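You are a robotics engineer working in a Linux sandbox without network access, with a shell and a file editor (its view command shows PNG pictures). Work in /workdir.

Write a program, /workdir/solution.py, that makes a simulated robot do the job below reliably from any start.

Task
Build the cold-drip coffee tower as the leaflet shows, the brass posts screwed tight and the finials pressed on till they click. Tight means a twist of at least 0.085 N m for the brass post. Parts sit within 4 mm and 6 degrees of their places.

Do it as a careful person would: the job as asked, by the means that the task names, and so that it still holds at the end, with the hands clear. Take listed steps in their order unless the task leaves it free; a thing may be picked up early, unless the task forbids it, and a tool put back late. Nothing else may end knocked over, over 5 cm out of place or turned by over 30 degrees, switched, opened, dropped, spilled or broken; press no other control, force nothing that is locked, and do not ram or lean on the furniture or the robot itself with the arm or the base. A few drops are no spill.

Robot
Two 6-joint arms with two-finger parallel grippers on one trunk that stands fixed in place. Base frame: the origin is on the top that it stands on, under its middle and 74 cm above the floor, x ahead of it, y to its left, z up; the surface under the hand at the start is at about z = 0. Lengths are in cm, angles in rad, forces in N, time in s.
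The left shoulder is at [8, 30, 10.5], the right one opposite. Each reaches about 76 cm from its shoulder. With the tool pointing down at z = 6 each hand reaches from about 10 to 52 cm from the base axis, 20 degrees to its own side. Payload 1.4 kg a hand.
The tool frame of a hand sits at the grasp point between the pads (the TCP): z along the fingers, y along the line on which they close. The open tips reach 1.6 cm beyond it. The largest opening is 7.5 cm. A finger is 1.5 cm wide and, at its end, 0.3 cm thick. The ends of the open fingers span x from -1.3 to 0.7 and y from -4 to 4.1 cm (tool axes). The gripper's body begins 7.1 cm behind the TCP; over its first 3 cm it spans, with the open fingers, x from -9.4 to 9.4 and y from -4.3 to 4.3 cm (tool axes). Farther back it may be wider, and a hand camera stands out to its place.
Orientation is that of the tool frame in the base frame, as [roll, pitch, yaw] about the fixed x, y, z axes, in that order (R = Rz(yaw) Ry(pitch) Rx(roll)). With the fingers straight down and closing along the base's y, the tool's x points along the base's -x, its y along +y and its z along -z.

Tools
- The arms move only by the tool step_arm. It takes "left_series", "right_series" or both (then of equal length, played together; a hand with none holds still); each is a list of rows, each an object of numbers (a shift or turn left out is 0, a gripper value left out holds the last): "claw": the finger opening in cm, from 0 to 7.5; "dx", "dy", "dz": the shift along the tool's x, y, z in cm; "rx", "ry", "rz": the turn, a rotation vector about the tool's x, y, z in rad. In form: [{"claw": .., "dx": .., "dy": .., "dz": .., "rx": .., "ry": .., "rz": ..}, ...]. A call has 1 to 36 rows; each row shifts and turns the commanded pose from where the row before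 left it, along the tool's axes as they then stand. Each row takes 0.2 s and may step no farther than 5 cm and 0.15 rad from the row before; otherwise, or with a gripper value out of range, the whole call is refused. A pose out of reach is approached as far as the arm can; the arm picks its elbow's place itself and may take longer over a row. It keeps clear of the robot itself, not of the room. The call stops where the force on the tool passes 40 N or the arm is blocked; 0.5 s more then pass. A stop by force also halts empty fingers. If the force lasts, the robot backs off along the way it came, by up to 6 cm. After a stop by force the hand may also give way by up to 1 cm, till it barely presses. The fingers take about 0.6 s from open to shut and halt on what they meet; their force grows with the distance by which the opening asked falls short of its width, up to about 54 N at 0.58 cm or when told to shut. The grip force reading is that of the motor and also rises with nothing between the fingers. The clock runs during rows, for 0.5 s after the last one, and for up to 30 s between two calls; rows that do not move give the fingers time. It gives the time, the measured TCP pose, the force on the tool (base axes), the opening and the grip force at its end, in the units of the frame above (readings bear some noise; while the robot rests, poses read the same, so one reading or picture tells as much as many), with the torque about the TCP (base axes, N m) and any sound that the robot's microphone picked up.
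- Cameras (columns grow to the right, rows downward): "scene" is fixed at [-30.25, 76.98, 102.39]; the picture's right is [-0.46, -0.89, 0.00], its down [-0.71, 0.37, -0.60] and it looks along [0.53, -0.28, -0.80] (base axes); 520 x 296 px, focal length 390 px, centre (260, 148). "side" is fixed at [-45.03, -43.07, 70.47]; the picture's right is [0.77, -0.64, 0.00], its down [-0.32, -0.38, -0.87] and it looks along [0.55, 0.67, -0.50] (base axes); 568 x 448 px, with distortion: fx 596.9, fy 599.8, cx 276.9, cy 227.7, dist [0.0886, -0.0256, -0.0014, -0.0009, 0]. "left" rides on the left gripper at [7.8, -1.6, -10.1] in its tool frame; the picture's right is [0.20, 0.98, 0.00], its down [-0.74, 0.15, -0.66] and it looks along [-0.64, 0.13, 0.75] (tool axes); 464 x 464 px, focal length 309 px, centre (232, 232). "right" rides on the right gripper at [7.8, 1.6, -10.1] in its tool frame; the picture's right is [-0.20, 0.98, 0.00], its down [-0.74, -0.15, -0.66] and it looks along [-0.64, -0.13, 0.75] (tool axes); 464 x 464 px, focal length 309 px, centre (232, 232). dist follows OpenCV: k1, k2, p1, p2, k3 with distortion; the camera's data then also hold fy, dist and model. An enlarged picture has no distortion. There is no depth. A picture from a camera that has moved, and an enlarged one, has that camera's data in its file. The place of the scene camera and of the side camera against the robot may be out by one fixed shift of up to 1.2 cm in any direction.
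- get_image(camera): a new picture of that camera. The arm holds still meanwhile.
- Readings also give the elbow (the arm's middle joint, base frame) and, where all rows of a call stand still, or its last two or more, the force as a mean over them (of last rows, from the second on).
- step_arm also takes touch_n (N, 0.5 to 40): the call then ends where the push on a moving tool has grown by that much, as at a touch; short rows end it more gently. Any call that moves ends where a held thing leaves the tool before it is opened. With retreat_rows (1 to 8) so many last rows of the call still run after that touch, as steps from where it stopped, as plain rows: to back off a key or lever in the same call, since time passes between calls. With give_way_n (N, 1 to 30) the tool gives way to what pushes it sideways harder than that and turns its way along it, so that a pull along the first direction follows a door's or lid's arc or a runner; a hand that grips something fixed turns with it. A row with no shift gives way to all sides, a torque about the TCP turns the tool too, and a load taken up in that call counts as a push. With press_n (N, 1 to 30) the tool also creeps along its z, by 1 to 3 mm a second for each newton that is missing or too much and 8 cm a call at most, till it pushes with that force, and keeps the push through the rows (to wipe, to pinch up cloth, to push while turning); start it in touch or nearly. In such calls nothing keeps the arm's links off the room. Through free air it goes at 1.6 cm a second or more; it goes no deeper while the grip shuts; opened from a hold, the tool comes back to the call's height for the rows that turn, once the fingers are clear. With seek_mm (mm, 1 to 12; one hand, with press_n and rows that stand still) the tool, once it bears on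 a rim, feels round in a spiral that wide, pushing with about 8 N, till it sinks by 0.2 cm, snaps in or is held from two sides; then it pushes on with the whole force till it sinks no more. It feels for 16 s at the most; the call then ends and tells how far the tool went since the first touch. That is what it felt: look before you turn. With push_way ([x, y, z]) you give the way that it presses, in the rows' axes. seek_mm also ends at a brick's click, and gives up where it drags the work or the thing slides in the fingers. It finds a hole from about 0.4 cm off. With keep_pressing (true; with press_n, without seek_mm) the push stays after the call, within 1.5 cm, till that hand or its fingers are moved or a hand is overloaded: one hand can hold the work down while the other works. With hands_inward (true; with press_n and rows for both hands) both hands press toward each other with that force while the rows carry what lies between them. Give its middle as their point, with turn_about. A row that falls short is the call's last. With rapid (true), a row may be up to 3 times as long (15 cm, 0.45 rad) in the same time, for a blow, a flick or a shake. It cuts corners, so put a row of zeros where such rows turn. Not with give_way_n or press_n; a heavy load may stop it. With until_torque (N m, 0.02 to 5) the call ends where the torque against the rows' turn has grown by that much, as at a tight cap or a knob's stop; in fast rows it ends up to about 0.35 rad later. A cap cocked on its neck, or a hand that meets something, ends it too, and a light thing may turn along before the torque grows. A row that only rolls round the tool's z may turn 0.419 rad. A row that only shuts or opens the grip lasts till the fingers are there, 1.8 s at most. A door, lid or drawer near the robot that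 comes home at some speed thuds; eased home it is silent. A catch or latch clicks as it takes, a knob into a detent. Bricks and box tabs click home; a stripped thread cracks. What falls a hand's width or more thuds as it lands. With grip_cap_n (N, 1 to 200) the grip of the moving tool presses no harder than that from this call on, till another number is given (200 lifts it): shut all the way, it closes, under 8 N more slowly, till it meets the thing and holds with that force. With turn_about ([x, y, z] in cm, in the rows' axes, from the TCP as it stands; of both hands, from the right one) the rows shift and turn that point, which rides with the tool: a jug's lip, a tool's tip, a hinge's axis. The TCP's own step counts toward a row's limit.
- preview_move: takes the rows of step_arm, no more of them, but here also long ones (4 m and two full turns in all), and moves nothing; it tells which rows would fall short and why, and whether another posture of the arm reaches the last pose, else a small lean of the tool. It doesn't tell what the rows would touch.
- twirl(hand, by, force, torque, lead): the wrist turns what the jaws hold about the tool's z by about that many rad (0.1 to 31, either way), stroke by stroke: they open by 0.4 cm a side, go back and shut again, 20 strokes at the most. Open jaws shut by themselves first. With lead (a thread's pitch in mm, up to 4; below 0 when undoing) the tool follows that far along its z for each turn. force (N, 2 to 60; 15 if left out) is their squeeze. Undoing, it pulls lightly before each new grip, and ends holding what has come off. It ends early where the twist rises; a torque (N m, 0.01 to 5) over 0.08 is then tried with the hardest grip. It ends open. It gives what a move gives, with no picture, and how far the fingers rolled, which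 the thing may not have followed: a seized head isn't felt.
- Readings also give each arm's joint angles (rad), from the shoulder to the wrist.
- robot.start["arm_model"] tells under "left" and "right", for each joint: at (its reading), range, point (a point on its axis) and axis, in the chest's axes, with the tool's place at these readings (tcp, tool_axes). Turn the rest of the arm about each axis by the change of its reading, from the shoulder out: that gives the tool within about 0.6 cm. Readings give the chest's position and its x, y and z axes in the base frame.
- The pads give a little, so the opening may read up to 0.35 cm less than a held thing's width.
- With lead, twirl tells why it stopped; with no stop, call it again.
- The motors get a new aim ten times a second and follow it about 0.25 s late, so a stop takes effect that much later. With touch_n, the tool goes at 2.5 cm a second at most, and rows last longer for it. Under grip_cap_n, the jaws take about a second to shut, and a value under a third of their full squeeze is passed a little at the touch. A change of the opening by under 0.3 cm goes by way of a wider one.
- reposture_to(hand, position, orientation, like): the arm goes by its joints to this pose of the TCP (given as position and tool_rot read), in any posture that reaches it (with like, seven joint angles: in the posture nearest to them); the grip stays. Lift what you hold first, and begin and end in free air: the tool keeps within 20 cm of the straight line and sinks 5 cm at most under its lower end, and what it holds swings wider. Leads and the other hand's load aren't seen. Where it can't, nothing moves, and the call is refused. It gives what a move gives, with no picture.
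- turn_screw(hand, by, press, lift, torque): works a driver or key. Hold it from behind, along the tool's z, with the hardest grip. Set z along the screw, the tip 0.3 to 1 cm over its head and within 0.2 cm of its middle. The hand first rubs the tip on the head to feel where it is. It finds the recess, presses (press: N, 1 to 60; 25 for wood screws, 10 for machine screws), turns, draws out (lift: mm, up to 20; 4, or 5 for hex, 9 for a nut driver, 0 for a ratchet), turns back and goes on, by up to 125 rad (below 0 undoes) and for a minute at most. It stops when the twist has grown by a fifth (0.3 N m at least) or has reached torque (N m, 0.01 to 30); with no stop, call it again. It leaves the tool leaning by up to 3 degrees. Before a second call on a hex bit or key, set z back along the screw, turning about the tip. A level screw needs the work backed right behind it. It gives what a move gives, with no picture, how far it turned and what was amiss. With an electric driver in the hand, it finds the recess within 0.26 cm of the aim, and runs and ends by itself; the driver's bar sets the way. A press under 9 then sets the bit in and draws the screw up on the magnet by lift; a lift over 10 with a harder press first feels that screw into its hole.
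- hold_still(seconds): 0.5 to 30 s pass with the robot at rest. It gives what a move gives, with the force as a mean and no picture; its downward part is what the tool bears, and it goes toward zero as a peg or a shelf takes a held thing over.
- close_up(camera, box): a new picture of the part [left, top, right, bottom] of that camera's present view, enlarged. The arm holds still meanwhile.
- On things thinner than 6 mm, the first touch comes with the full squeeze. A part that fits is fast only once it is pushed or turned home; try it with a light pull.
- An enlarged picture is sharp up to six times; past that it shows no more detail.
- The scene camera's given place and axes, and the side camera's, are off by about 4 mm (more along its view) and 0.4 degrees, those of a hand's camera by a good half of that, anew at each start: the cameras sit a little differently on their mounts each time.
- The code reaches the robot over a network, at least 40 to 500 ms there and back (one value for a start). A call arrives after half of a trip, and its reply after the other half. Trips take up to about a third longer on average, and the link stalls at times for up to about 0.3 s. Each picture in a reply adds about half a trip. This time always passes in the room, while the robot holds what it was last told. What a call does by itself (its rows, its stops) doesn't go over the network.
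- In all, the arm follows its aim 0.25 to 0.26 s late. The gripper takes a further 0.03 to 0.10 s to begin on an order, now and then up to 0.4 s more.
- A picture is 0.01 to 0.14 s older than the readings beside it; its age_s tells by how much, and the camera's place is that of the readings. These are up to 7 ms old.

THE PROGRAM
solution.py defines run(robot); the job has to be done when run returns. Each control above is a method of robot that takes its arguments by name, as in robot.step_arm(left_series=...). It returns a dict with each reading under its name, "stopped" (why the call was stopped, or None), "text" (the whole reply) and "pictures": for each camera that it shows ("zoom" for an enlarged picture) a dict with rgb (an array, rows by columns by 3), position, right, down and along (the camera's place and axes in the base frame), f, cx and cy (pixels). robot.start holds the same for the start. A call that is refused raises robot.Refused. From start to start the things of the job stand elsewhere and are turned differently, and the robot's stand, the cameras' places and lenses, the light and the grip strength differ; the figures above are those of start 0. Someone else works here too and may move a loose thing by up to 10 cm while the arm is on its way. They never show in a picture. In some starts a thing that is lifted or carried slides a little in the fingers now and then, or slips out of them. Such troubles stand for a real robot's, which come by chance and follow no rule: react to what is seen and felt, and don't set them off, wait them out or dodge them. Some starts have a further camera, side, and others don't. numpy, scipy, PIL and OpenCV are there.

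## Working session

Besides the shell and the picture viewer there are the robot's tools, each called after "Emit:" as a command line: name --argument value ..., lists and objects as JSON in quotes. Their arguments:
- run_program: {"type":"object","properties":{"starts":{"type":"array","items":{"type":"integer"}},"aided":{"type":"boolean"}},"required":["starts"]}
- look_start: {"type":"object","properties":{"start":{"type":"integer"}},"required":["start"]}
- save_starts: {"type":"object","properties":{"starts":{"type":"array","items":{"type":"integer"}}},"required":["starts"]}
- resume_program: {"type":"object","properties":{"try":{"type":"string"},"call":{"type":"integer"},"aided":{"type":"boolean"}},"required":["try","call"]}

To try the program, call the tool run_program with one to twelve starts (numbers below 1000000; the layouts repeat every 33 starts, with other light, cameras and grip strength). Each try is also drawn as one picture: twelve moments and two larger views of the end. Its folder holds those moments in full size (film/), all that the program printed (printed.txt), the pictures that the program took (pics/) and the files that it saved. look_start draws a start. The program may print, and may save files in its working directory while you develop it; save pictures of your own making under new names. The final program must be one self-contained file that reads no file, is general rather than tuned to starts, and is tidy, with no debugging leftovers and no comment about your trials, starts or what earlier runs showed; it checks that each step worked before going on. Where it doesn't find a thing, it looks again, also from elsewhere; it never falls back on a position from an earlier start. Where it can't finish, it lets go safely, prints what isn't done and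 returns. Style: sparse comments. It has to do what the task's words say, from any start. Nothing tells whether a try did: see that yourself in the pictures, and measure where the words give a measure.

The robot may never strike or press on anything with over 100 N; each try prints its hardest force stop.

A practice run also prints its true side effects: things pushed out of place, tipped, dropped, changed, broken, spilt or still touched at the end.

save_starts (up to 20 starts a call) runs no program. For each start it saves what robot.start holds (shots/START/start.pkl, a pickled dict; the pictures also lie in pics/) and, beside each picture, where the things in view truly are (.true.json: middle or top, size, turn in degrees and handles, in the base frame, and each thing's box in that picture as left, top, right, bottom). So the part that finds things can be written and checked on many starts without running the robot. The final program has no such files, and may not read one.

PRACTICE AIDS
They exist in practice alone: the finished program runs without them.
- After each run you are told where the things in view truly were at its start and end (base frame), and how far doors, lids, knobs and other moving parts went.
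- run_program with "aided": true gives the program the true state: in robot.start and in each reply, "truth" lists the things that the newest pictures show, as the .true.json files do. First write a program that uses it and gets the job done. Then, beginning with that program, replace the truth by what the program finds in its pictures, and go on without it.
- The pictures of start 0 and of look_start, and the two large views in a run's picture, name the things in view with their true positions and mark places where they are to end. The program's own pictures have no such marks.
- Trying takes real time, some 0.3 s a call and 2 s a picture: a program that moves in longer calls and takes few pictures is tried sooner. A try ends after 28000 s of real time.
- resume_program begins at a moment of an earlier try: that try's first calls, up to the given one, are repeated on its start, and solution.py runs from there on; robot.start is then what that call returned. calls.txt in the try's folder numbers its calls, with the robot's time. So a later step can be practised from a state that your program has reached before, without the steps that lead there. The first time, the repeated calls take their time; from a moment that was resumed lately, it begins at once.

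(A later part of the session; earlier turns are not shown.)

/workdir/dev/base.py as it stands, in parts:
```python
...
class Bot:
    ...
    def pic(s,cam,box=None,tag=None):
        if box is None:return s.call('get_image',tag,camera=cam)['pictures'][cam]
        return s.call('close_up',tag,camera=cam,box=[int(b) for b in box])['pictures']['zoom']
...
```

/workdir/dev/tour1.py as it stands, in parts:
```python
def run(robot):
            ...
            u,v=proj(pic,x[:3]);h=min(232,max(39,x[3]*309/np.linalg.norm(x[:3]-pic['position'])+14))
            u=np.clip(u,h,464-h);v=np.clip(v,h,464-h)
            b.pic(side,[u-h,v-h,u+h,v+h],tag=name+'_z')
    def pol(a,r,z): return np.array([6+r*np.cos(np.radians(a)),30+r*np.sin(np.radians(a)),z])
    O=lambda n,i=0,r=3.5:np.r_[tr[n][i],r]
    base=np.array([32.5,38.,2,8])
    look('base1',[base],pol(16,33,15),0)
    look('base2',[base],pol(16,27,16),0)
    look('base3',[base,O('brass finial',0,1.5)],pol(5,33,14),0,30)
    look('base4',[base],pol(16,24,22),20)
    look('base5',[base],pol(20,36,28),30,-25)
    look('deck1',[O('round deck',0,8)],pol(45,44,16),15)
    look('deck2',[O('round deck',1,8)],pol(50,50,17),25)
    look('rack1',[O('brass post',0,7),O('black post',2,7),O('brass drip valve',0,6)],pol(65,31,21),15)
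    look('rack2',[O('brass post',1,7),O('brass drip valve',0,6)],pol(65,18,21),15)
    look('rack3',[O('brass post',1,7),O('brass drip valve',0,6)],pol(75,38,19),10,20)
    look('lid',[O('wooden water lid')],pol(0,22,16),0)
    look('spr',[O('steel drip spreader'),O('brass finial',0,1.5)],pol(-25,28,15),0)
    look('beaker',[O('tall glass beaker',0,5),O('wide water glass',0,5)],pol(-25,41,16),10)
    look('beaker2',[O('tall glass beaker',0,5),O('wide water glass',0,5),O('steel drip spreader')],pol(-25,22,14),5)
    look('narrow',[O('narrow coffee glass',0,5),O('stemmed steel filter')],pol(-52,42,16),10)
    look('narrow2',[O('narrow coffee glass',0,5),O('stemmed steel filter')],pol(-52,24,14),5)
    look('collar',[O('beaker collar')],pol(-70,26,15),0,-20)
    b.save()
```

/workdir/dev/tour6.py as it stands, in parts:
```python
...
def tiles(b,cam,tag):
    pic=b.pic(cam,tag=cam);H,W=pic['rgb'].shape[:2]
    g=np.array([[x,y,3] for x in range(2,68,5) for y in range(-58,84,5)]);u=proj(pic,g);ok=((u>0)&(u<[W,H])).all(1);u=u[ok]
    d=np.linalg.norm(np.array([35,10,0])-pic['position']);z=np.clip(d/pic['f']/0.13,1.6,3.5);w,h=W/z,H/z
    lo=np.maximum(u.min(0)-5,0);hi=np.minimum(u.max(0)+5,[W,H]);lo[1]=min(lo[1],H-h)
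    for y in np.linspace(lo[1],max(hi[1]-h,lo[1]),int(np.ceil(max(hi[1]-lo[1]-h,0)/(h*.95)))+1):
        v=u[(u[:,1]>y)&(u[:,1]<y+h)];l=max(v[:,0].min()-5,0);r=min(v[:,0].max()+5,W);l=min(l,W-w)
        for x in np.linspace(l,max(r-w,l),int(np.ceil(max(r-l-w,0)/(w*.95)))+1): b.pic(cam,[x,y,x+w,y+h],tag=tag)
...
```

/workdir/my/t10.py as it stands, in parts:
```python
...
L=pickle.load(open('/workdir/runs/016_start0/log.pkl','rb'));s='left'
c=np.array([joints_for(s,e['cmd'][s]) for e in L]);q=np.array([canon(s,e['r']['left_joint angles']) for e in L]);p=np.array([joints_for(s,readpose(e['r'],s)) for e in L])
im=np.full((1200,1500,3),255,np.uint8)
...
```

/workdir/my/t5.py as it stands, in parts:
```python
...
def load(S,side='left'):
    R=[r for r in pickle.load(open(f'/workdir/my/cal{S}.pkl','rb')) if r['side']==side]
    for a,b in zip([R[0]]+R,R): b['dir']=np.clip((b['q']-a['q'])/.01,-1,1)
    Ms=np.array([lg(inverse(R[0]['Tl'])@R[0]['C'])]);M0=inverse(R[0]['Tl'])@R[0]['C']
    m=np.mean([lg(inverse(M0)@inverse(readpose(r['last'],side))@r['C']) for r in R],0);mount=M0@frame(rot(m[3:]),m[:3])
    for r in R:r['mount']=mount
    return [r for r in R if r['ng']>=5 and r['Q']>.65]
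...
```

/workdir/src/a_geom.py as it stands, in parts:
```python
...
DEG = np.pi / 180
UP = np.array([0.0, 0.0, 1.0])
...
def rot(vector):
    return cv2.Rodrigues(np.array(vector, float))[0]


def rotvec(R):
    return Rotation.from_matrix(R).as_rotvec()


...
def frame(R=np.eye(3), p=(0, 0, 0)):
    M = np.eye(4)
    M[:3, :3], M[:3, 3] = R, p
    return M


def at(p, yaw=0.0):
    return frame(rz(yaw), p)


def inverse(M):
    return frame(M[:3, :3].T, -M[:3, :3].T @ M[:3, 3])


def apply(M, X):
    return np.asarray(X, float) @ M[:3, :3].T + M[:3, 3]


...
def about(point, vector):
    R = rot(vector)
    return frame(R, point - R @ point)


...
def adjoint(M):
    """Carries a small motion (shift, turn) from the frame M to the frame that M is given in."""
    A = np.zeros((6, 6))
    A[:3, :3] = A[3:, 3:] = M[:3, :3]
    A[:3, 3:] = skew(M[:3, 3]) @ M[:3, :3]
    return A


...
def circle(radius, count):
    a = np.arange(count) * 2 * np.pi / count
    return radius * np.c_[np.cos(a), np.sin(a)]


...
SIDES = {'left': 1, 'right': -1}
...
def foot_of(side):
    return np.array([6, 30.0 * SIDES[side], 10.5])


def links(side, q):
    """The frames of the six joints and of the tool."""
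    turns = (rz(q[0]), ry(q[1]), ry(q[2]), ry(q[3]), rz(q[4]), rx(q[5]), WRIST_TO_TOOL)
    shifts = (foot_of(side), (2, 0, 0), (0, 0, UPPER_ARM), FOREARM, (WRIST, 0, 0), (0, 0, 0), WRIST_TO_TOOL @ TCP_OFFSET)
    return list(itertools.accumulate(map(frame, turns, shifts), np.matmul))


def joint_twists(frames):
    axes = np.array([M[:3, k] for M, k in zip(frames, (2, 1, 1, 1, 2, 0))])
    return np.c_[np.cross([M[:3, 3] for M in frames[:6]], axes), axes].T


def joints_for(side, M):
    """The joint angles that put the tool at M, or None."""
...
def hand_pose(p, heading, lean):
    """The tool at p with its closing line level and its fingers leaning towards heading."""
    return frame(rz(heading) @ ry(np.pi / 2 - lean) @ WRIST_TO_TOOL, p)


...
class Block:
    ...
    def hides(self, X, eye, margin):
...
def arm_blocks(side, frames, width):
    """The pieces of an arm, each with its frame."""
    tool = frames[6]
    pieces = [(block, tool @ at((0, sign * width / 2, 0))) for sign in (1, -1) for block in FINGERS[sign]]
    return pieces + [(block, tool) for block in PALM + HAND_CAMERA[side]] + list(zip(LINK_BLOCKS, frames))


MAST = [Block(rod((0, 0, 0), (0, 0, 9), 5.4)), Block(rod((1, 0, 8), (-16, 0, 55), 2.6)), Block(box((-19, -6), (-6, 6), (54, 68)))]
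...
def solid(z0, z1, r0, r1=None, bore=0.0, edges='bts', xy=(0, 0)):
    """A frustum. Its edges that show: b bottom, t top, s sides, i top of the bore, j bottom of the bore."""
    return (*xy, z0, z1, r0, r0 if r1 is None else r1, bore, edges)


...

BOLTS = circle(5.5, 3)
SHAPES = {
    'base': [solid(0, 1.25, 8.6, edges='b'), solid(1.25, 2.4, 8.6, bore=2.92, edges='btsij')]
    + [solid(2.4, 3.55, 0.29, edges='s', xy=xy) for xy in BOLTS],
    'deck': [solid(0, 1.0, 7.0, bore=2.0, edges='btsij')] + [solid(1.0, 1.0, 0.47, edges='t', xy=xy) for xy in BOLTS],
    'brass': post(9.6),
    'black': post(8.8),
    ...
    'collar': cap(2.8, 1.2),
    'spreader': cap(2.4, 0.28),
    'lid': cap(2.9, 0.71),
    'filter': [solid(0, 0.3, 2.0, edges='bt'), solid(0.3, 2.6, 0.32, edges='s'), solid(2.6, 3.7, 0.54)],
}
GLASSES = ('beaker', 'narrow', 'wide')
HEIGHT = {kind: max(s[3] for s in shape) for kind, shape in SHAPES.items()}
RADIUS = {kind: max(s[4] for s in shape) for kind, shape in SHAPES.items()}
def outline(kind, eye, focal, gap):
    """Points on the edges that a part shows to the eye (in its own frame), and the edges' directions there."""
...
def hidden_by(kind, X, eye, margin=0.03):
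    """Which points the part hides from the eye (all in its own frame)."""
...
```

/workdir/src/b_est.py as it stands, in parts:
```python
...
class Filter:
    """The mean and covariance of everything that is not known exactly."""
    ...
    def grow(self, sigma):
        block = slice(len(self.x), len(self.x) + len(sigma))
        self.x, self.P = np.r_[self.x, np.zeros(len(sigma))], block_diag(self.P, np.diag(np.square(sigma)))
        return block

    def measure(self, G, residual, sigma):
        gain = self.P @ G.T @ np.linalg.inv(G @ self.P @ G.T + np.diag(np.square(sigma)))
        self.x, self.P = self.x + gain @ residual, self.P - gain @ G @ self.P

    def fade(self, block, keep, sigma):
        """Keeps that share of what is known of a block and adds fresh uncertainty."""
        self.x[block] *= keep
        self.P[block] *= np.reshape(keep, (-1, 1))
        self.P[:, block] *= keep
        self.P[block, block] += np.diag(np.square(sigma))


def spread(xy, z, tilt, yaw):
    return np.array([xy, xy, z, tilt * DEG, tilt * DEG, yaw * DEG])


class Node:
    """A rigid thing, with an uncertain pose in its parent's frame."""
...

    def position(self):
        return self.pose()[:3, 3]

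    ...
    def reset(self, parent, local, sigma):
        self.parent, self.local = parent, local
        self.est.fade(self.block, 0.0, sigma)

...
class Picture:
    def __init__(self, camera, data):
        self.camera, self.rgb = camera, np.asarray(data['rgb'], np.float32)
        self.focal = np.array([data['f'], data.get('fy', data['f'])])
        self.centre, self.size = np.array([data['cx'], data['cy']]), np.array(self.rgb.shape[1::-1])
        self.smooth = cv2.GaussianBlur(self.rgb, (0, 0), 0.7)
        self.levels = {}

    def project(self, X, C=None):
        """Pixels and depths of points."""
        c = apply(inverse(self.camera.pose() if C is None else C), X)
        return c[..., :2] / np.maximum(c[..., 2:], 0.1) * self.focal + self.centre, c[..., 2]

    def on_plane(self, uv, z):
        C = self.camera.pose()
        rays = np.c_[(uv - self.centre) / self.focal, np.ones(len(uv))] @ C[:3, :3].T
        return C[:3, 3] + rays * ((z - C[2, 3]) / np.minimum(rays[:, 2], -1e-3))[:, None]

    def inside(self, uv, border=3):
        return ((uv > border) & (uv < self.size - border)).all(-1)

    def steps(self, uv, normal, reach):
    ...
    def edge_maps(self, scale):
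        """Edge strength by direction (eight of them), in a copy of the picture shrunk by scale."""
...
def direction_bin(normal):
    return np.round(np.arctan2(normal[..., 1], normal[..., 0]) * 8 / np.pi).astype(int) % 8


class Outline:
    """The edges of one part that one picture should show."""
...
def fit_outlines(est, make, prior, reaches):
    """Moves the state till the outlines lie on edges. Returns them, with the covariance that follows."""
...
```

```bash
cd /workdir; cat > src/c_arm.py <<'E'


# ---------------------------------------------------------------- the robot

FRICTION = np.array([1.5, 2.2, 2.7, 8.8, 8.0, 8.7]) * 1e-3
BACKLASH = np.array([2.5e-3, 0, 0, 0, 0, 0])
SLOP = spread(0.045, 0.045, 0.13, 0.13)
# joint offsets, shift and tilt of the foot, and the bend of four joints under the hand's weight
ARM_MEAN = np.r_[np.zeros(10), -0.014, 2.4e-4, 0, 3e-4, 3e-4]
ARM_SIGMA = np.r_[0.012, 0.012, 0.02, 0.055, 0.035, 0.035, 2, 2, 2, 0.003, 0.005, 1e-4, 1e-4, 3e-4, 4e-4]


def levers(frames):
    return np.r_[-UP, np.cross(apply(frames[6], (-4.4, 0, -9)), -UP)] @ joint_twists(frames)


class Arm:
    """An arm: its readings, its command and the errors that lie between the readings and its true pose."""

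    def __init__(self, est, side, reply):
        self.est, self.side, self.foot = est, side, foot_of(side)
        self.block, self.slop = est.grow(ARM_SIGMA), est.grow(SLOP)
        self.q, self.play, self.bias = joints_for(side, hand_pose((40, 29.7 * SIDES[side], 13), 0, 0)), 0.0, np.zeros(6)
        home = links(side, self.q)[6]
        est.measure((adjoint(at(-home[:3, 3])) @ self.jacobian())[:3], home[:3, 3] - self.position(), [0.2] * 3)
        self.read(reply)
        self.command = self.reading

    def read(self, reply):
        side, s = self.side, SIDES[self.side]
        self.reading = frame(Rotation.from_euler('xyz', reply[side + '_tool_rot']).as_matrix(), reply[side + '_position'])
        a = reply[side + '_joint angles']
        q = np.array([-s * a[0], a[1], a[3] - np.pi / 2, a[4], s * (a[5] - np.pi / 2), -s * a[6]])
        other = joints_for(side, self.reading)
        if other is not None and norm(other - q) < 0.02:
            q = (q + other) / 2
        moved = norm(q - self.q)
        if moved > 1e-3:
            keep = 0.65 * np.exp(-moved / 0.5)
            self.est.fade(self.slop, keep, SLOP * np.sqrt(1 - keep ** 2))
        self.play = np.clip(self.play + (q - self.q)[0] / BACKLASH[0], -1, 1)
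        self.q, self.width, self.force = q, reply[side + '_width'], np.array(reply[side + '_contact_force'])

    def errors(self, frames):
        """The true frame of the foot, and how far the joints stand from their readings."""
        x = self.est.x[self.block] + ARM_MEAN
        return at(x[6:9]) @ about(self.foot, (x[9], x[10], 0)), x[:6] + np.r_[0, x[11:], 0] * levers(frames)

    def frames(self):
        stand, offsets = self.errors(links(self.side, self.q))
        return [stand @ M for M in links(self.side, self.q + offsets - BACKLASH * self.play)]

    def slop_frame(self):
        x = self.est.x[self.slop]
        return frame(rot(x[3:]), x[:3])

    def pose(self):
        return self.frames()[6] @ self.slop_frame()

    def position(self):
        return self.pose()[:3, 3]

    def jacobian(self):
        frames, J = self.frames(), np.zeros((6, len(self.est.x)))
        twists = joint_twists(frames)
        J[:, self.block] = np.c_[twists, adjoint(at(self.foot))[:, :5], (twists * levers(frames))[:, 1:5]]
        J[:, self.slop] = adjoint(frames[6])
        return J

    def aim(self, M):
        """The readings at which the tool truly lies at M, or None."""
        stand, offsets = self.errors(links(self.side, self.q))
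        q = joints_for(self.side, inverse(stand) @ M @ inverse(self.slop_frame()))
        return None if q is None else q - self.errors(links(self.side, q))[1]

    def rows(self, path):
        """The rows that lead through these joint angles, with each joint led by its friction and backlash."""
        rows, way, play, last = [], np.zeros(6), self.play, self.q - BACKLASH * self.play
        for q in path:
            way = np.clip(way + (q - last) / 2e-3, -1, 1)
            play = np.clip(play + 2 * (q - last)[0] / BACKLASH[0], -1, 1)
            M, last = links(self.side, q + self.bias + FRICTION * way + BACKLASH * play)[6], q
            D, self.command = inverse(self.command) @ M, M
            rows.append(dict(zip(('dx', 'dy', 'dz', 'rx', 'ry', 'rz'), map(float, np.r_[D[:3, 3], rotvec(D[:3, :3])]))))
        self.aimed = last + BACKLASH * play
        return rows

    def blocks(self):
        return arm_blocks(self.side, self.frames(), self.width)


def camera_pose(data):
    u, _, v = np.linalg.svd(np.array([data['right'], data['down'], data['along']]).T)
    return frame(u @ v, data['position'])


def stitched(tiles):
    """One picture from enlarged parts of the same view."""
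    scale = [tiles[0]['f'] / tile['f'] for tile in tiles]
    corners = np.array([k * np.array([-t['cx'], -t['cy'], t['rgb'].shape[1] - t['cx'], t['rgb'].shape[0] - t['cy']])
                        for k, t in zip(scale, tiles)])
    low = corners[:, :2].min(0)
    size = tuple(int(n) for n in corners[:, 2:].max(0) - low)
    rgb, known = np.zeros((size[1], size[0], 3), np.uint8), np.zeros(size[::-1], bool)
    for k, tile, corner in zip(scale, tiles, corners):
        A = np.c_[np.eye(2) * k, corner[:2] - low + (k - 1) / 2]
        covered = cv2.warpAffine(np.ones(tile['rgb'].shape[:2], np.uint8), A, size, flags=cv2.INTER_NEAREST) > 0
        rgb[covered] = cv2.warpAffine(np.ascontiguousarray(tile['rgb']), A, size, borderMode=cv2.BORDER_REPLICATE)[covered]
        known |= covered
    return dict(tiles[0], rgb=rgb, cx=-low[0], cy=-low[1], known=known)
E
python - <<'E'
import re
s=open('/workdir/src/a_geom.py').read()
s=s.replace("""BOLTS = circle(5.5, 3)
""","""BOLTS = circle(5.5, 3)
RACK = [(kind, (x, y, 0.8)) for kind, y in (('brass', -2.8), ('black', 2.8)) for x in (-8.75, -3.25, 2.25)] + [('valve', (8.75, 0, 1.1))]
""")
s=s.replace("""    'filter': [solid(0, 0.3, 2.0, edges='bt'), solid(0.3, 2.6, 0.32, edges='s'), solid(2.6, 3.7, 0.54)],
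""","""    'filter': [solid(0, 0.3, 2.0, edges='bt'), solid(0.3, 2.6, 0.32, edges='s'), solid(2.6, 3.7, 0.54)],
    'rack': [solid(0, 0.8, 3.4, xy=(x, y)) for x in (-8.75, -3.25, 2.25, 8.75) for y in (-2.8, 2.8)] + [solid(0.8, 2.8, 1.2, xy=(8.75, 0))],
""")
open('/workdir/src/a_geom.py','w').write(s)
s=open('/workdir/src/b_est.py').read()
s=s.replace("""        self.levels = {}
""","""        self.known = data.get('known', np.ones(self.rgb.shape[:2], bool))
        self.levels = {}
""")
s=s.replace("""        return ((uv > border) & (uv < self.size - border)).all(-1)
""","""        x, y = np.clip(uv, 0, self.size - 1).astype(int).T
        return ((uv > border) & (uv < self.size - border)).all(-1) & self.known[y, x]
""")
open('/workdir/src/b_est.py','w').write(s)
E
cat > src/d_see.py <<'E'


# ---------------------------------------------------------------- finding things

# log(red / green), log(blue / green) and log(green), each against the table's: the mean and the spread
GLASS, STEEL = ((-0.11, 0.01, -0.28), (0.05, 0.07, 0.35)), ((0.01, -0.08, -0.25), (0.06, 0.16, 0.55))
BRASS, WALNUT = ((0.36, -1.4, -0.55), (0.18, 0.45, 0.45)), ((0.43, -0.48, -0.6), (0.13, 0.16, 0.45))
COLOURS = {
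    'base': WALNUT, 'deck': WALNUT, 'brass': BRASS, 'valve': BRASS, 'finial': BRASS, 'filter': STEEL, 'spreader': STEEL,
    'beaker': GLASS, 'narrow': GLASS, 'wide': GLASS, 'lid': ((0.24, -0.44, -0.07), (0.08, 0.14, 0.3)),
    'black': ((0.05, -0.05, -1.8), (0.25, 0.25, 0.5)), 'collar': ((0.03, -0.05, -1.1), (0.1, 0.18, 0.55)),
}
STANDS_AT = {'deck': 1.4, **{kind: place[2] for kind, place in RACK}}
STEP, CELL = 0.3, 16
CORNER = np.array([-10.0, -72.0])
CELLS = np.array(list(itertools.product(range(18), range(35))))
SPOTS = np.c_[CORNER + (CELLS + 0.5) * CELL * STEP, np.full(len(CELLS), 1.0)]


def tint(rgb):
    logs = np.log(rgb + 6)
    return np.stack([logs[..., 0] - logs[..., 1], logs[..., 2] - logs[..., 1], logs[..., 1]], -1)


def unhidden(X, eye, blocks, margin):
    clear = np.ones(len(X), bool)
    for block, M in blocks:
        A = inverse(M)
        clear[clear] = ~block.hides(apply(A, X[clear]), apply(A, eye), margin)
    return clear


def inner_points(kind):
    _, _, z0, z1, r, _, bore, _ = max(SHAPES[kind], key=lambda s: s[4] * (s[3] - s[2] + s[4] + s[6]))
    if kind == 'valve':
        return np.outer([2, 3.5, 5, 6.5, 7.9, 8.6], UP)
    if z1 - z0 > r:
        return np.c_[circle(0.3 * r, 8), np.linspace(z0, z1, 10)[1:-1]]
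    return np.c_[circle((r + max(bore, 0.3 * r)) / 2, 8), np.full(8, z1)]


class Scan:
    """How well each kind of part, standing at each point of the table, fits one picture."""

    def __init__(self, picture, blocks, table, wanted):
        self.picture, self.C, self.table = picture, picture.camera.pose(), table
        eye = self.C[:3, 3]
        pixels = np.stack(np.meshgrid(*[np.arange(0, n, 6) + 3.0 for n in picture.size]), -1)
        clear = unhidden(picture.on_plane(pixels.reshape(-1, 2), 1.0), eye, blocks, 0.2).reshape(pixels.shape[:2])
        self.clear = np.kron(clear, np.ones((6, 6), bool))[:picture.size[1], :picture.size[0]] & picture.known
        self.clear[[0, -1]] = self.clear[:, [0, -1]] = False
        uv, depth = picture.project(SPOTS, self.C)
        reach = 4 * picture.focal[0] / np.maximum(depth, 5)
        near = (np.abs(uv - picture.size / 2) < picture.size / 2 + reach[:, None]).all(1)
        self.cells = np.flatnonzero(wanted & near & (depth > 5) & (depth < 0.3 * picture.focal[0]))
        self.maps, self.tints = {}, tint(picture.smooth) - table

    def likeness(self, kind, x, y):
        mean, sigma = np.float32(COLOURS[kind])
        return np.exp(-0.3 * (((self.tints[y, x] - mean) / sigma) ** 2).sum(-1))

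    def pixels(self, places, offsets):
        K = np.c_[np.diag(self.picture.focal), self.picture.centre]
        K = np.vstack([K, UP]) @ self.C[:3, :3].T
        h = np.float32(K @ (places - self.C[:3, 3]).T)[:, :, None] + np.float32(K @ offsets.T)[:, None]
        depth = np.maximum(h[2], 1)
        return [np.clip(h[k] / depth, 0, self.picture.size[k] - 1).astype(int) for k in (0, 1)]

    def colour(self, kind, places):
        x, y = self.pixels(places, inner_points(kind))
        seen = self.clear[y, x]
        return (self.likeness(kind, x, y) * seen).sum(1) / np.maximum(seen.sum(1), 0.6 * seen.shape[1])

    def scores(self, kind):
        if kind not in self.maps:
            self.maps[kind] = scores = np.zeros((CELLS.max(0) + 1) * CELL, np.float32)
            grid = np.array(list(itertools.product(range(CELL), repeat=2)))
            for cell in self.cells:
                index = CELLS[cell] * CELL + grid
                places = np.c_[CORNER + index * STEP, np.full(len(index), STANDS_AT.get(kind, 0))]
                colour = self.colour(kind, places)
                likely = colour > 0.2
                if likely.any():
                    scores[tuple(index[likely].T)] = self.edges(kind, places[likely]) * np.sqrt(colour[likely])
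        return self.maps[kind]

    def edges(self, kind, places):
        middle = places.mean(0)
        eye = self.C[:3, 3] - middle
        X, way = outline(kind, eye, norm(eye), 0.12 * max(RADIUS[kind], 2) + 0.1)
        shown = ~hidden_by(kind, X, eye) & (norm(X[:, :2], axis=1) > 6 if RADIUS[kind] > 6 else True)
        X, way = X[shown], way[shown]
        along = self.picture.project(middle + X + 0.01 * way, self.C)[0] - self.picture.project(middle + X, self.C)[0]
        scale = 2 ** int(np.clip(np.log2(STEP * self.picture.focal[0] / norm(eye) / 1.6), 0, 2))
        maps = self.picture.edge_maps(scale)
        x, y = self.pixels(places, X)
        seen = self.clear[y, x]
        strength = maps[direction_bin(along[:, ::-1] * [-1, 1]), np.minimum(y // scale, maps.shape[1] - 1),
                        np.minimum(x // scale, maps.shape[2] - 1)]
        return (strength * seen).sum(1) / np.maximum(seen.sum(1), 0.75 * len(X))

    def peaks(self, kind, count):
        scores = self.scores(kind)
        index = np.argwhere((scores > 0.25) & (scores == cv2.dilate(scores, np.ones((9, 9)))))
        index = index[np.argsort(-scores[tuple(index.T)])[:count]]
        return [at((*(CORNER + i * STEP), STANDS_AT.get(kind, 0))) for i in index]

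    def rack_poses(self, members):
        """The best fitting pose of the rack with these (kind, place) on it."""
        maps = {kind: cv2.dilate(self.scores(kind), np.ones((2, 2))) for kind in {kind for kind, _ in members}}
        poses = np.array([at((*peak[:2, 3], 0), yaw) @ at((-place[0], -place[1], 0)) for kind, place in members
                          for peak in self.peaks(kind, 4) for yaw in np.arange(0, 360, 2) * DEG])
        if not len(poses):
            return []
        total = 0
        for kind, place in members:
            index = np.round(((poses @ np.r_[place, 1])[:, :2] - CORNER) / STEP).astype(int)
            total = total + maps[kind][tuple(np.clip(index, 0, np.array(maps[kind].shape) - 1).T)]
        return [poses[np.argmax(total)]] if total.max() > 0.25 * len(members) else []
E
cat > dev/off.py <<'E'
import sys,json,pickle,glob,time,os
for f in sorted(glob.glob('/workdir/src/[a-z]_*.py')): exec(compile(open(f).read(),f,'exec'))
np.set_printoptions(precision=3,suppress=True,linewidth=190)
NAMES={'tall glass beaker':'beaker','beaker collar':'collar','narrow coffee glass':'narrow','stemmed steel filter':'filter','steel drip spreader':'spreader','wide water glass':'wide','wooden water lid':'lid','brass drip valve':'valve','round deck':'deck','black post':'black','brass post':'brass','brass finial':'finial'}
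def canon(side,q):
    s=SIDES[side];return np.array([-s*q[0],q[1],q[3]-np.pi/2,q[4],s*(q[5]-np.pi/2),-s*q[6]])
def campose(p): return frame(np.array([p['right'],p['down'],p['along']]).T,p['position'])
def loadrun(run):
    L=pickle.load(open(f'/workdir/data/{run}/log.pkl','rb'));out=[]
    fs=[f for f in sorted(glob.glob(f'/workdir/data/{run}/pics/*.png')) if not f.split('/')[-1].startswith('000')]
    es=[e for e in L if e['r']['pics']];assert len(fs)==len(es)
    truth={}
    for e,f in zip(es,fs):
        d=dict(list(e['r']['pics'].values())[0]);d['rgb']=cv2.imread(f)[:,:,::-1].copy();d['cam']=e['kw']['camera'];d['tag']=e['tag'];d['file']=f;d['last']=e['last']
        d['q']={s:canon(s,e['last'][s+'_joint angles']) for s in SIDES};d['w']={s:e['last'][s+'_width'] for s in SIDES};out.append(d)
        for t in e['r'].get('truth') or []:
            k=NAMES.get(t['name'],t['name'])
            if not any(k==a[0] and np.hypot(a[1]-t['centre'][0],a[2]-t['centre'][1])<1 for a in truth): truth[(k,*t['centre'][:2])]=t
    return out,truth
def draw(pic,lines,sc=2,blocks=()):
    im=cv2.resize(pic.rgb[:,:,::-1],None,fx=sc,fy=sc,interpolation=cv2.INTER_CUBIC)
    im=np.ascontiguousarray(np.clip(255*(np.clip(im,0,255)/255.)**0.75,0,255).astype(np.uint8))
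    for l in lines:
        if l.picture is not pic: continue
        for x,y in l.uv: cv2.circle(im,(int((x*sc-.5)*16),int((y*sc-.5)*16)),10,(0,255,0) if l.quality>.3 else (0,0,255),-1,cv2.LINE_AA,4)
        cv2.putText(im,'%s %.2f'%(l.part.kind[:4],l.quality),tuple(int(v) for v in l.uv.max(0)*sc),0,0.4,(255,255,0),1)
    for b,M in blocks:
        uv,z=pic.project(apply(M,b.corners))
        if z.min()>1: cv2.polylines(im,[cv2.convexHull((uv*sc).astype(np.int32))],True,(255,0,255),1)
    return im
def blocks_of(d): return [p for s in SIDES for p in arm_blocks(s,links(s,d['q'][s]),d['w'][s])]+[(b,np.eye(4)) for b in MAST]
E
cat > my/t11.py <<'E'
exec(open('/workdir/dev/off.py').read())
out=[]
for S in map(int,sys.argv[1:]):
    pics,truth=loadrun(f'015_start{S}');cal={r['n']:r for r in pickle.load(open(f'/workdir/my/cal{S}.pkl','rb'))}
    LL=[e for e in pickle.load(open(f'/workdir/data/015_start{S}/log.pkl','rb')) if e['r']['pics']]
    P=[stitched([d for d in pics if d['tag']==t]) for t in('tile','stile') if any(d['tag']==t for d in pics)]
    P+=[dict(d,Ct=cal[e['n']]['Ct']) for d,e in zip(pics,LL) if d['tag']=='hand' and cal[e['n']]['ng']>=3][:6]
    for d in P:
        t0=time.time();est=Filter();cam=Node(est,'c',d.get('Ct',camera_pose(d)),[1e-3]*6);p=Picture(cam,d);bl=blocks_of(d);eye=cam.position()
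        uv,z=p.project(SPOTS);ok=p.inside(uv)&(z>5)&(abs(SPOTS[:,0]-30)<25)&(abs(SPOTS[:,1])<45);ok[ok]=unhidden(SPOTS[ok],eye,bl,.5);T=tint(p.smooth[uv[ok,1].astype(int),uv[ok,0].astype(int)])
        T=T[(abs(T[:,:2]-[.08,-.25])<.15).all(1)]
        if len(T)<5: continue
        sc=Scan(p,bl,np.median(T,0),np.ones(len(SPOTS),bool));node=Node(est,'x',np.eye(4),[1]*6)
        for k in COLOURS:
            for M in sc.peaks(k,5):
                node.kind=k;node.reset(None,M,spread(3,.03,.3,0))
                def make():
                    l=Outline(p,node,[],bl);return [l] if len(l.uv)>=8 else []
                ls,_=fit_outlines(est,make,(est.x.copy(),est.P.copy()),(4,3))
                if not ls: continue
                pos=node.position();i=np.round((M[:2,3]-CORNER)/STEP).astype(int);near=min(truth,key=lambda a:np.hypot(a[1]-pos[0],a[2]-pos[1])+.5*(a[0]!=k));dist=np.hypot(near[1]-pos[0],near[2]-pos[1])
                out.append((S,d['tag'],k,near[0] if dist<(1 if 'Ct' in d else 3.2) else '-',sc.scores(k)[tuple(i)],ls[0].quality,sc.colour(k,pos[None])[0],len(ls[0].uv)/ls[0].whole,norm(pos-eye)/p.focal[0],*pos[:2]))
        print(S,d['tag'],p.size,len(sc.cells),round(time.time()-t0,1),end='; ')
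pickle.dump(out,open(f'/workdir/my/det{sys.argv[1]}.pkl','wb'))
E
(OMP_NUM_THREADS=1 python my/t11.py 1 3 4 6 7 13 > /tmp/o1 2>&1 &  OMP_NUM_THREADS=1 python my/t11.py 19 21 23 27 30 17 > /tmp/o2 2>&1; wait); head -c 700 /tmp/o1; tail -3 /tmp/o2 | tail -c 500
cat > my/t12.py <<'E'
import pickle,numpy as np,cv2
O=pickle.load(open('/workdir/my/det1.pkl','rb'))+pickle.load(open('/workdir/my/det19.pkl','rb'))
K=sorted({o[2] for o in O});im=np.full((960,1600,3),255,np.uint8)
for j,k in enumerate(K):
    ox,oy=320*(j%5)+10,320*(j//5)+310;cv2.rectangle(im,(ox,oy-300),(ox+300,oy),0);cv2.putText(im,k,(ox+5,oy-280),0,.6,0,1)
    for t in(.5,.6,.7,.8): cv2.line(im,(ox+int(300*t),oy),(ox+int(300*t),oy-300),(200,200,200))
    cv2.line(im,(ox,oy-150),(ox+300,oy-150),(200,200,200))
    for o in O:
        if o[2]==k and o[7]>.6: cv2.circle(im,(ox+int(300*o[5]),oy-int(300*o[6])),3,(0,170,0) if o[3]==k else (0,0,255) if o[3]=='-' else (255,0,0),-1 if o[1]=='hand' else 1)
cv2.imwrite('/workdir/my/a.png',im)
E
python my/t12.py
```

```text
1 tile [973 584] 479 3.9; 1 stile [1047  785] 607 4.8; 1 hand [464 464] 141 1.4; 1 hand [464 464] 159 1.5; 1 hand [464 464] 248 1.7; 1 hand [464 464] 198 1.7; 1 hand [464 464] 270 1.6; 1 hand [464 464] 144 1.4; 3 tile [1063  986] 602 4.1; 3 stile [904 687] 573 4.1; 3 hand [464 464] 149 1.1; 3 hand [464 464] 157 1.2; 3 hand [464 464] 155 0.8; 3 hand [464 464] 259 1.8; 3 hand [464 464] 143 1.1; 3 hand [464 464] 201 1.3; 4 tile [889 861] 588 3.7; 4 stile [1045  724] 512 3.5; 4 hand [464 464] 153 1.3; 4 hand [464 464] 162 1.1; 4 hand [464 464] 155 0.8; 4 hand [464 464] 259 1.7; 4 hand [464 464] 141 1.0; 4 hand [464 464] 250 1.4; 6 tile [605 446] 386 2.6; 6 stile [1103  654] 537 3.9; 6 hand [464  1.7; 27 hand [464 464] 144 1.1; 27 hand [464 464] 264 1.5; 30 tile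 [1182  750] 523 3.6; 30 stile [1104  724] 588 3.7; 30 hand [464 464] 154 1.2; 30 hand [464 464] 159 1.2; 30 hand [464 464] 262 1.5; 30 hand [464 464] 206 1.5; 30 hand [464 464] 250 1.4; 30 hand [464 464] 149 1.2; 17 tile [888 547] 465 2.9; 17 stile [1072  506] 613 4.0; 17 hand [464 464] 153 1.1; 17 hand [464 464] 160 1.0; 17 hand [464 464] 263 1.5; 17 hand [464 464] 198 1.3; 17 hand [464 464] 260 1.2; 17 hand [464 464] 148 1.1; 
```

View /workdir/my/a.png

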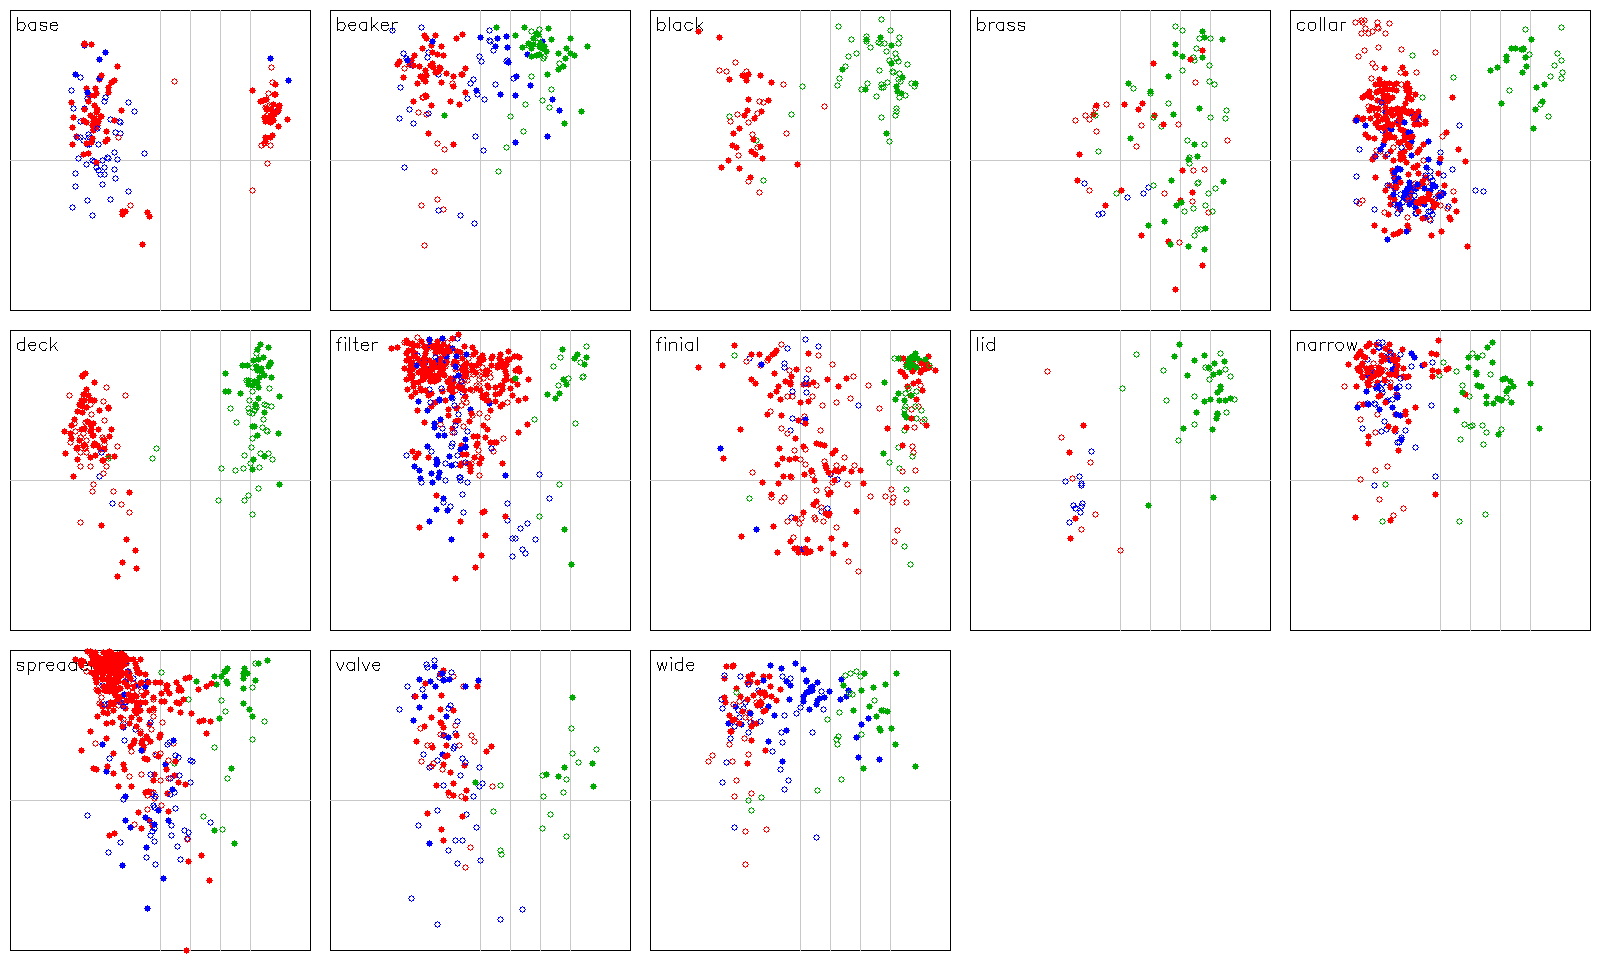

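```bash
cd /workdir; python - <<'E'
import pickle,numpy as np
O=pickle.load(open('/workdir/my/det1.pkl','rb'))+pickle.load(open('/workdir/my/det19.pkl','rb'))
print([(o[0],o[1][:2],o[2][:4],o[3][:4],round(float(o[4]),2),round(float(o[5]),2),round(float(o[8]),2),int(o[9]),int(o[10])) for o in O if o[2] in('spreader','filter') and o[3]!=o[2] and o[5]>.62 and o[7]>.6 and o[6]>.5])
print([(round(float(o[4]),2),round(float(o[5]),2)) for o in O if o[2] in('spreader',) and o[3]==o[2] and o[7]>.6][:40])
E
cat > my/t13.py <<'E'
exec(open('/workdir/dev/off.py').read())
ims=[];R=[]
for S in (1,3,4,6,7,13,19,21,23,27,30,17):
    pics,truth=loadrun(f'015_start{S}');cal={r['n']:r for r in pickle.load(open(f'/workdir/my/cal{S}.pkl','rb'))}
    LL=[e for e in pickle.load(open(f'/workdir/data/015_start{S}/log.pkl','rb')) if e['r']['pics']]
    for d,e in zip(pics,LL):
        if d['tag'] not in('hand','cal') or cal[e['n']]['ng']<4: continue
        est=Filter();cam=Node(est,'c',cal[e['n']]['Ct'],[1e-3]*6);p=Picture(cam,d);bl=blocks_of(d);node=Node(est,'x',np.eye(4),[1]*6)
        for k,t in truth.items():
            if k[0] not in('beaker','wide'): continue
            qs=[];row=[]
            for kind in GLASSES:
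                node.kind=kind;node.reset(None,at((k[1],k[2],0)),spread(1,.03,.3,0))
                def make():
                    l=Outline(p,node,[],bl);return [l] if len(l.uv)>=8 else []
                ls,_=fit_outlines(est,make,(est.x.copy(),est.P.copy()),(4,3))
                if not ls or len(ls[0].uv)<.85*ls[0].whole: break
                qs.append(ls[0].quality);row.append(ls[0])
            else:
                dist=norm(cam.position()-[k[1],k[2],3]);m=(qs[0]-qs[2])*(1 if k[0]=='beaker' else -1);R.append((k[0]=='beaker',dist,m,qs[0 if k[0]=='beaker' else 2]))
                if (m<.03 or dist<25) and len(ims)<15:
                    c=row[0].uv.mean(0)*4;h=int(5.8*309/dist*4)
                    ims.append(cv2.putText(np.hstack([cv2.resize(cv2.getRectSubPix(draw(p,[l],4),(2*h,2*h),tuple(map(float,c))),(260,260),interpolation=cv2.INTER_AREA) for l in(row[0],row[2])]),'%s %d %.2f %.2f'%(k[0],dist,qs[0],qs[2]),(3,15),0,.5,(0,0,255),1))
R=np.array(R)
for b in(1,0):
    for lo,hi in((0,30),(30,40),(40,50),(50,99)):
        m=(R[:,0]==b)&(R[:,1]>lo)&(R[:,1]<=hi)
        if m.any(): print(b,lo,m.sum(),np.percentile(R[m,2],[0,10,50,90]),np.median(R[m,3]))
ims+=[ims[0]*0]*(-len(ims)%3);cv2.imwrite('/workdir/my/a.png',np.vstack([np.hstack(ims[i:i+3]) for i in range(0,min(len(ims),12),3)]))
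E
python my/t13.py
```

```text
[(1, 'ha', 'filt', '-', 0.4, 0.63, 0.22, 74, 48), (1, 'ha', 'filt', '-', 0.36, 0.66, 0.24, 75, 54), (1, 'ha', 'spre', '-', 0.37, 0.65, 0.23, 75, 53), (3, 'ha', 'filt', '-', 0.36, 0.63, 0.21, 74, 3), (3, 'ha', 'filt', '-', 0.33, 0.66, 0.21, 75, 2), (4, 'st', 'filt', 'deck', 0.51, 0.7, 0.13, 39, 17), (13, 'ha', 'filt', '-', 0.38, 0.63, 0.27, 70, 73), (13, 'ha', 'filt', '-', 0.35, 0.63, 0.31, 73, 87), (13, 'ha', 'spre', '-', 0.37, 0.66, 0.28, 71, 78), (19, 'ha', 'filt', '-', 0.34, 0.63, 0.17, 55, 16), (21, 'ha', 'spre', '-', 0.4, 0.64, 0.19, 71, 30), (23, 'ha', 'filt', '-', 0.42, 0.62, 0.2, 74, 38), (30, 'ha', 'spre', '-', 0.36, 0.67, 0.23, 76, 53), (30, 'ha', 'filt', '-', 0.36, 0.65, 0.2, 73, 38), (17, 'ha', 'spre', '-', 0.4, 0.67, 0.26, 73, 68), (17, 'ha', 'filt', '-', 0.35, 0.63, 0.22, 72, 55), (17, 'ha', 'spre', '-', 0.39, 0.63, 0.22, 73, 58), (17, 'ha', 'spre', '-', 0.36, 0.63, 0.22, 73, 55)]
[(0.63, 0.78), (0.64, 0.78), (0.53, 0.72), (0.74, 0.51), (0.52, 0.68), (0.56, 0.55), (0.72, 0.59), (0.67, 0.72), (0.66, 0.73), (0.66, 0.69), (0.5, 0.78), (0.66, 0.71), (0.7, 0.82), (0.65, 0.72), (0.65, 0.71), (0.68, 0.72), (0.65, 0.68), (0.5, 0.65), (0.68, 0.78), (0.68, 0.62), (0.53, 0.81), (0.62, 0.81), (0.63, 0.85), (0.52, 0.74), (0.49, 0.71), (0.64, 0.68), (0.46, 0.75), (0.67, 0.79), (0.68, 0.86), (0.59, 0.82), (0.69, 0.83), (0.6, 0.72), (0.67, 0.72), (0.66, 0.81), (0.58, 0.8), (0.53, 0.71), (0.61, 0.78), (0.63, 0.7)]
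1 0 4 [0.07  0.073 0.084 0.12 ] 0.7839913995339597
1 30 9 [0.085 0.095 0.148 0.193] 0.6968164445579224
1 40 14 [0.134 0.14  0.152 0.184] 0.6910343535314143
1 50 36 [0.132 0.157 0.176 0.19 ] 0.7947516182513479
0 0 2 [0.139 0.14  0.147 0.154] 0.7912566721458609
0 30 8 [0.12  0.138 0.175 0.193] 0.7527647497333352
0 40 1 [0.17 0.17 0.17 0.17] 0.778082618047374
0 50 40 [-0.004  0.012  0.09   0.122] 0.8143712201204647
```

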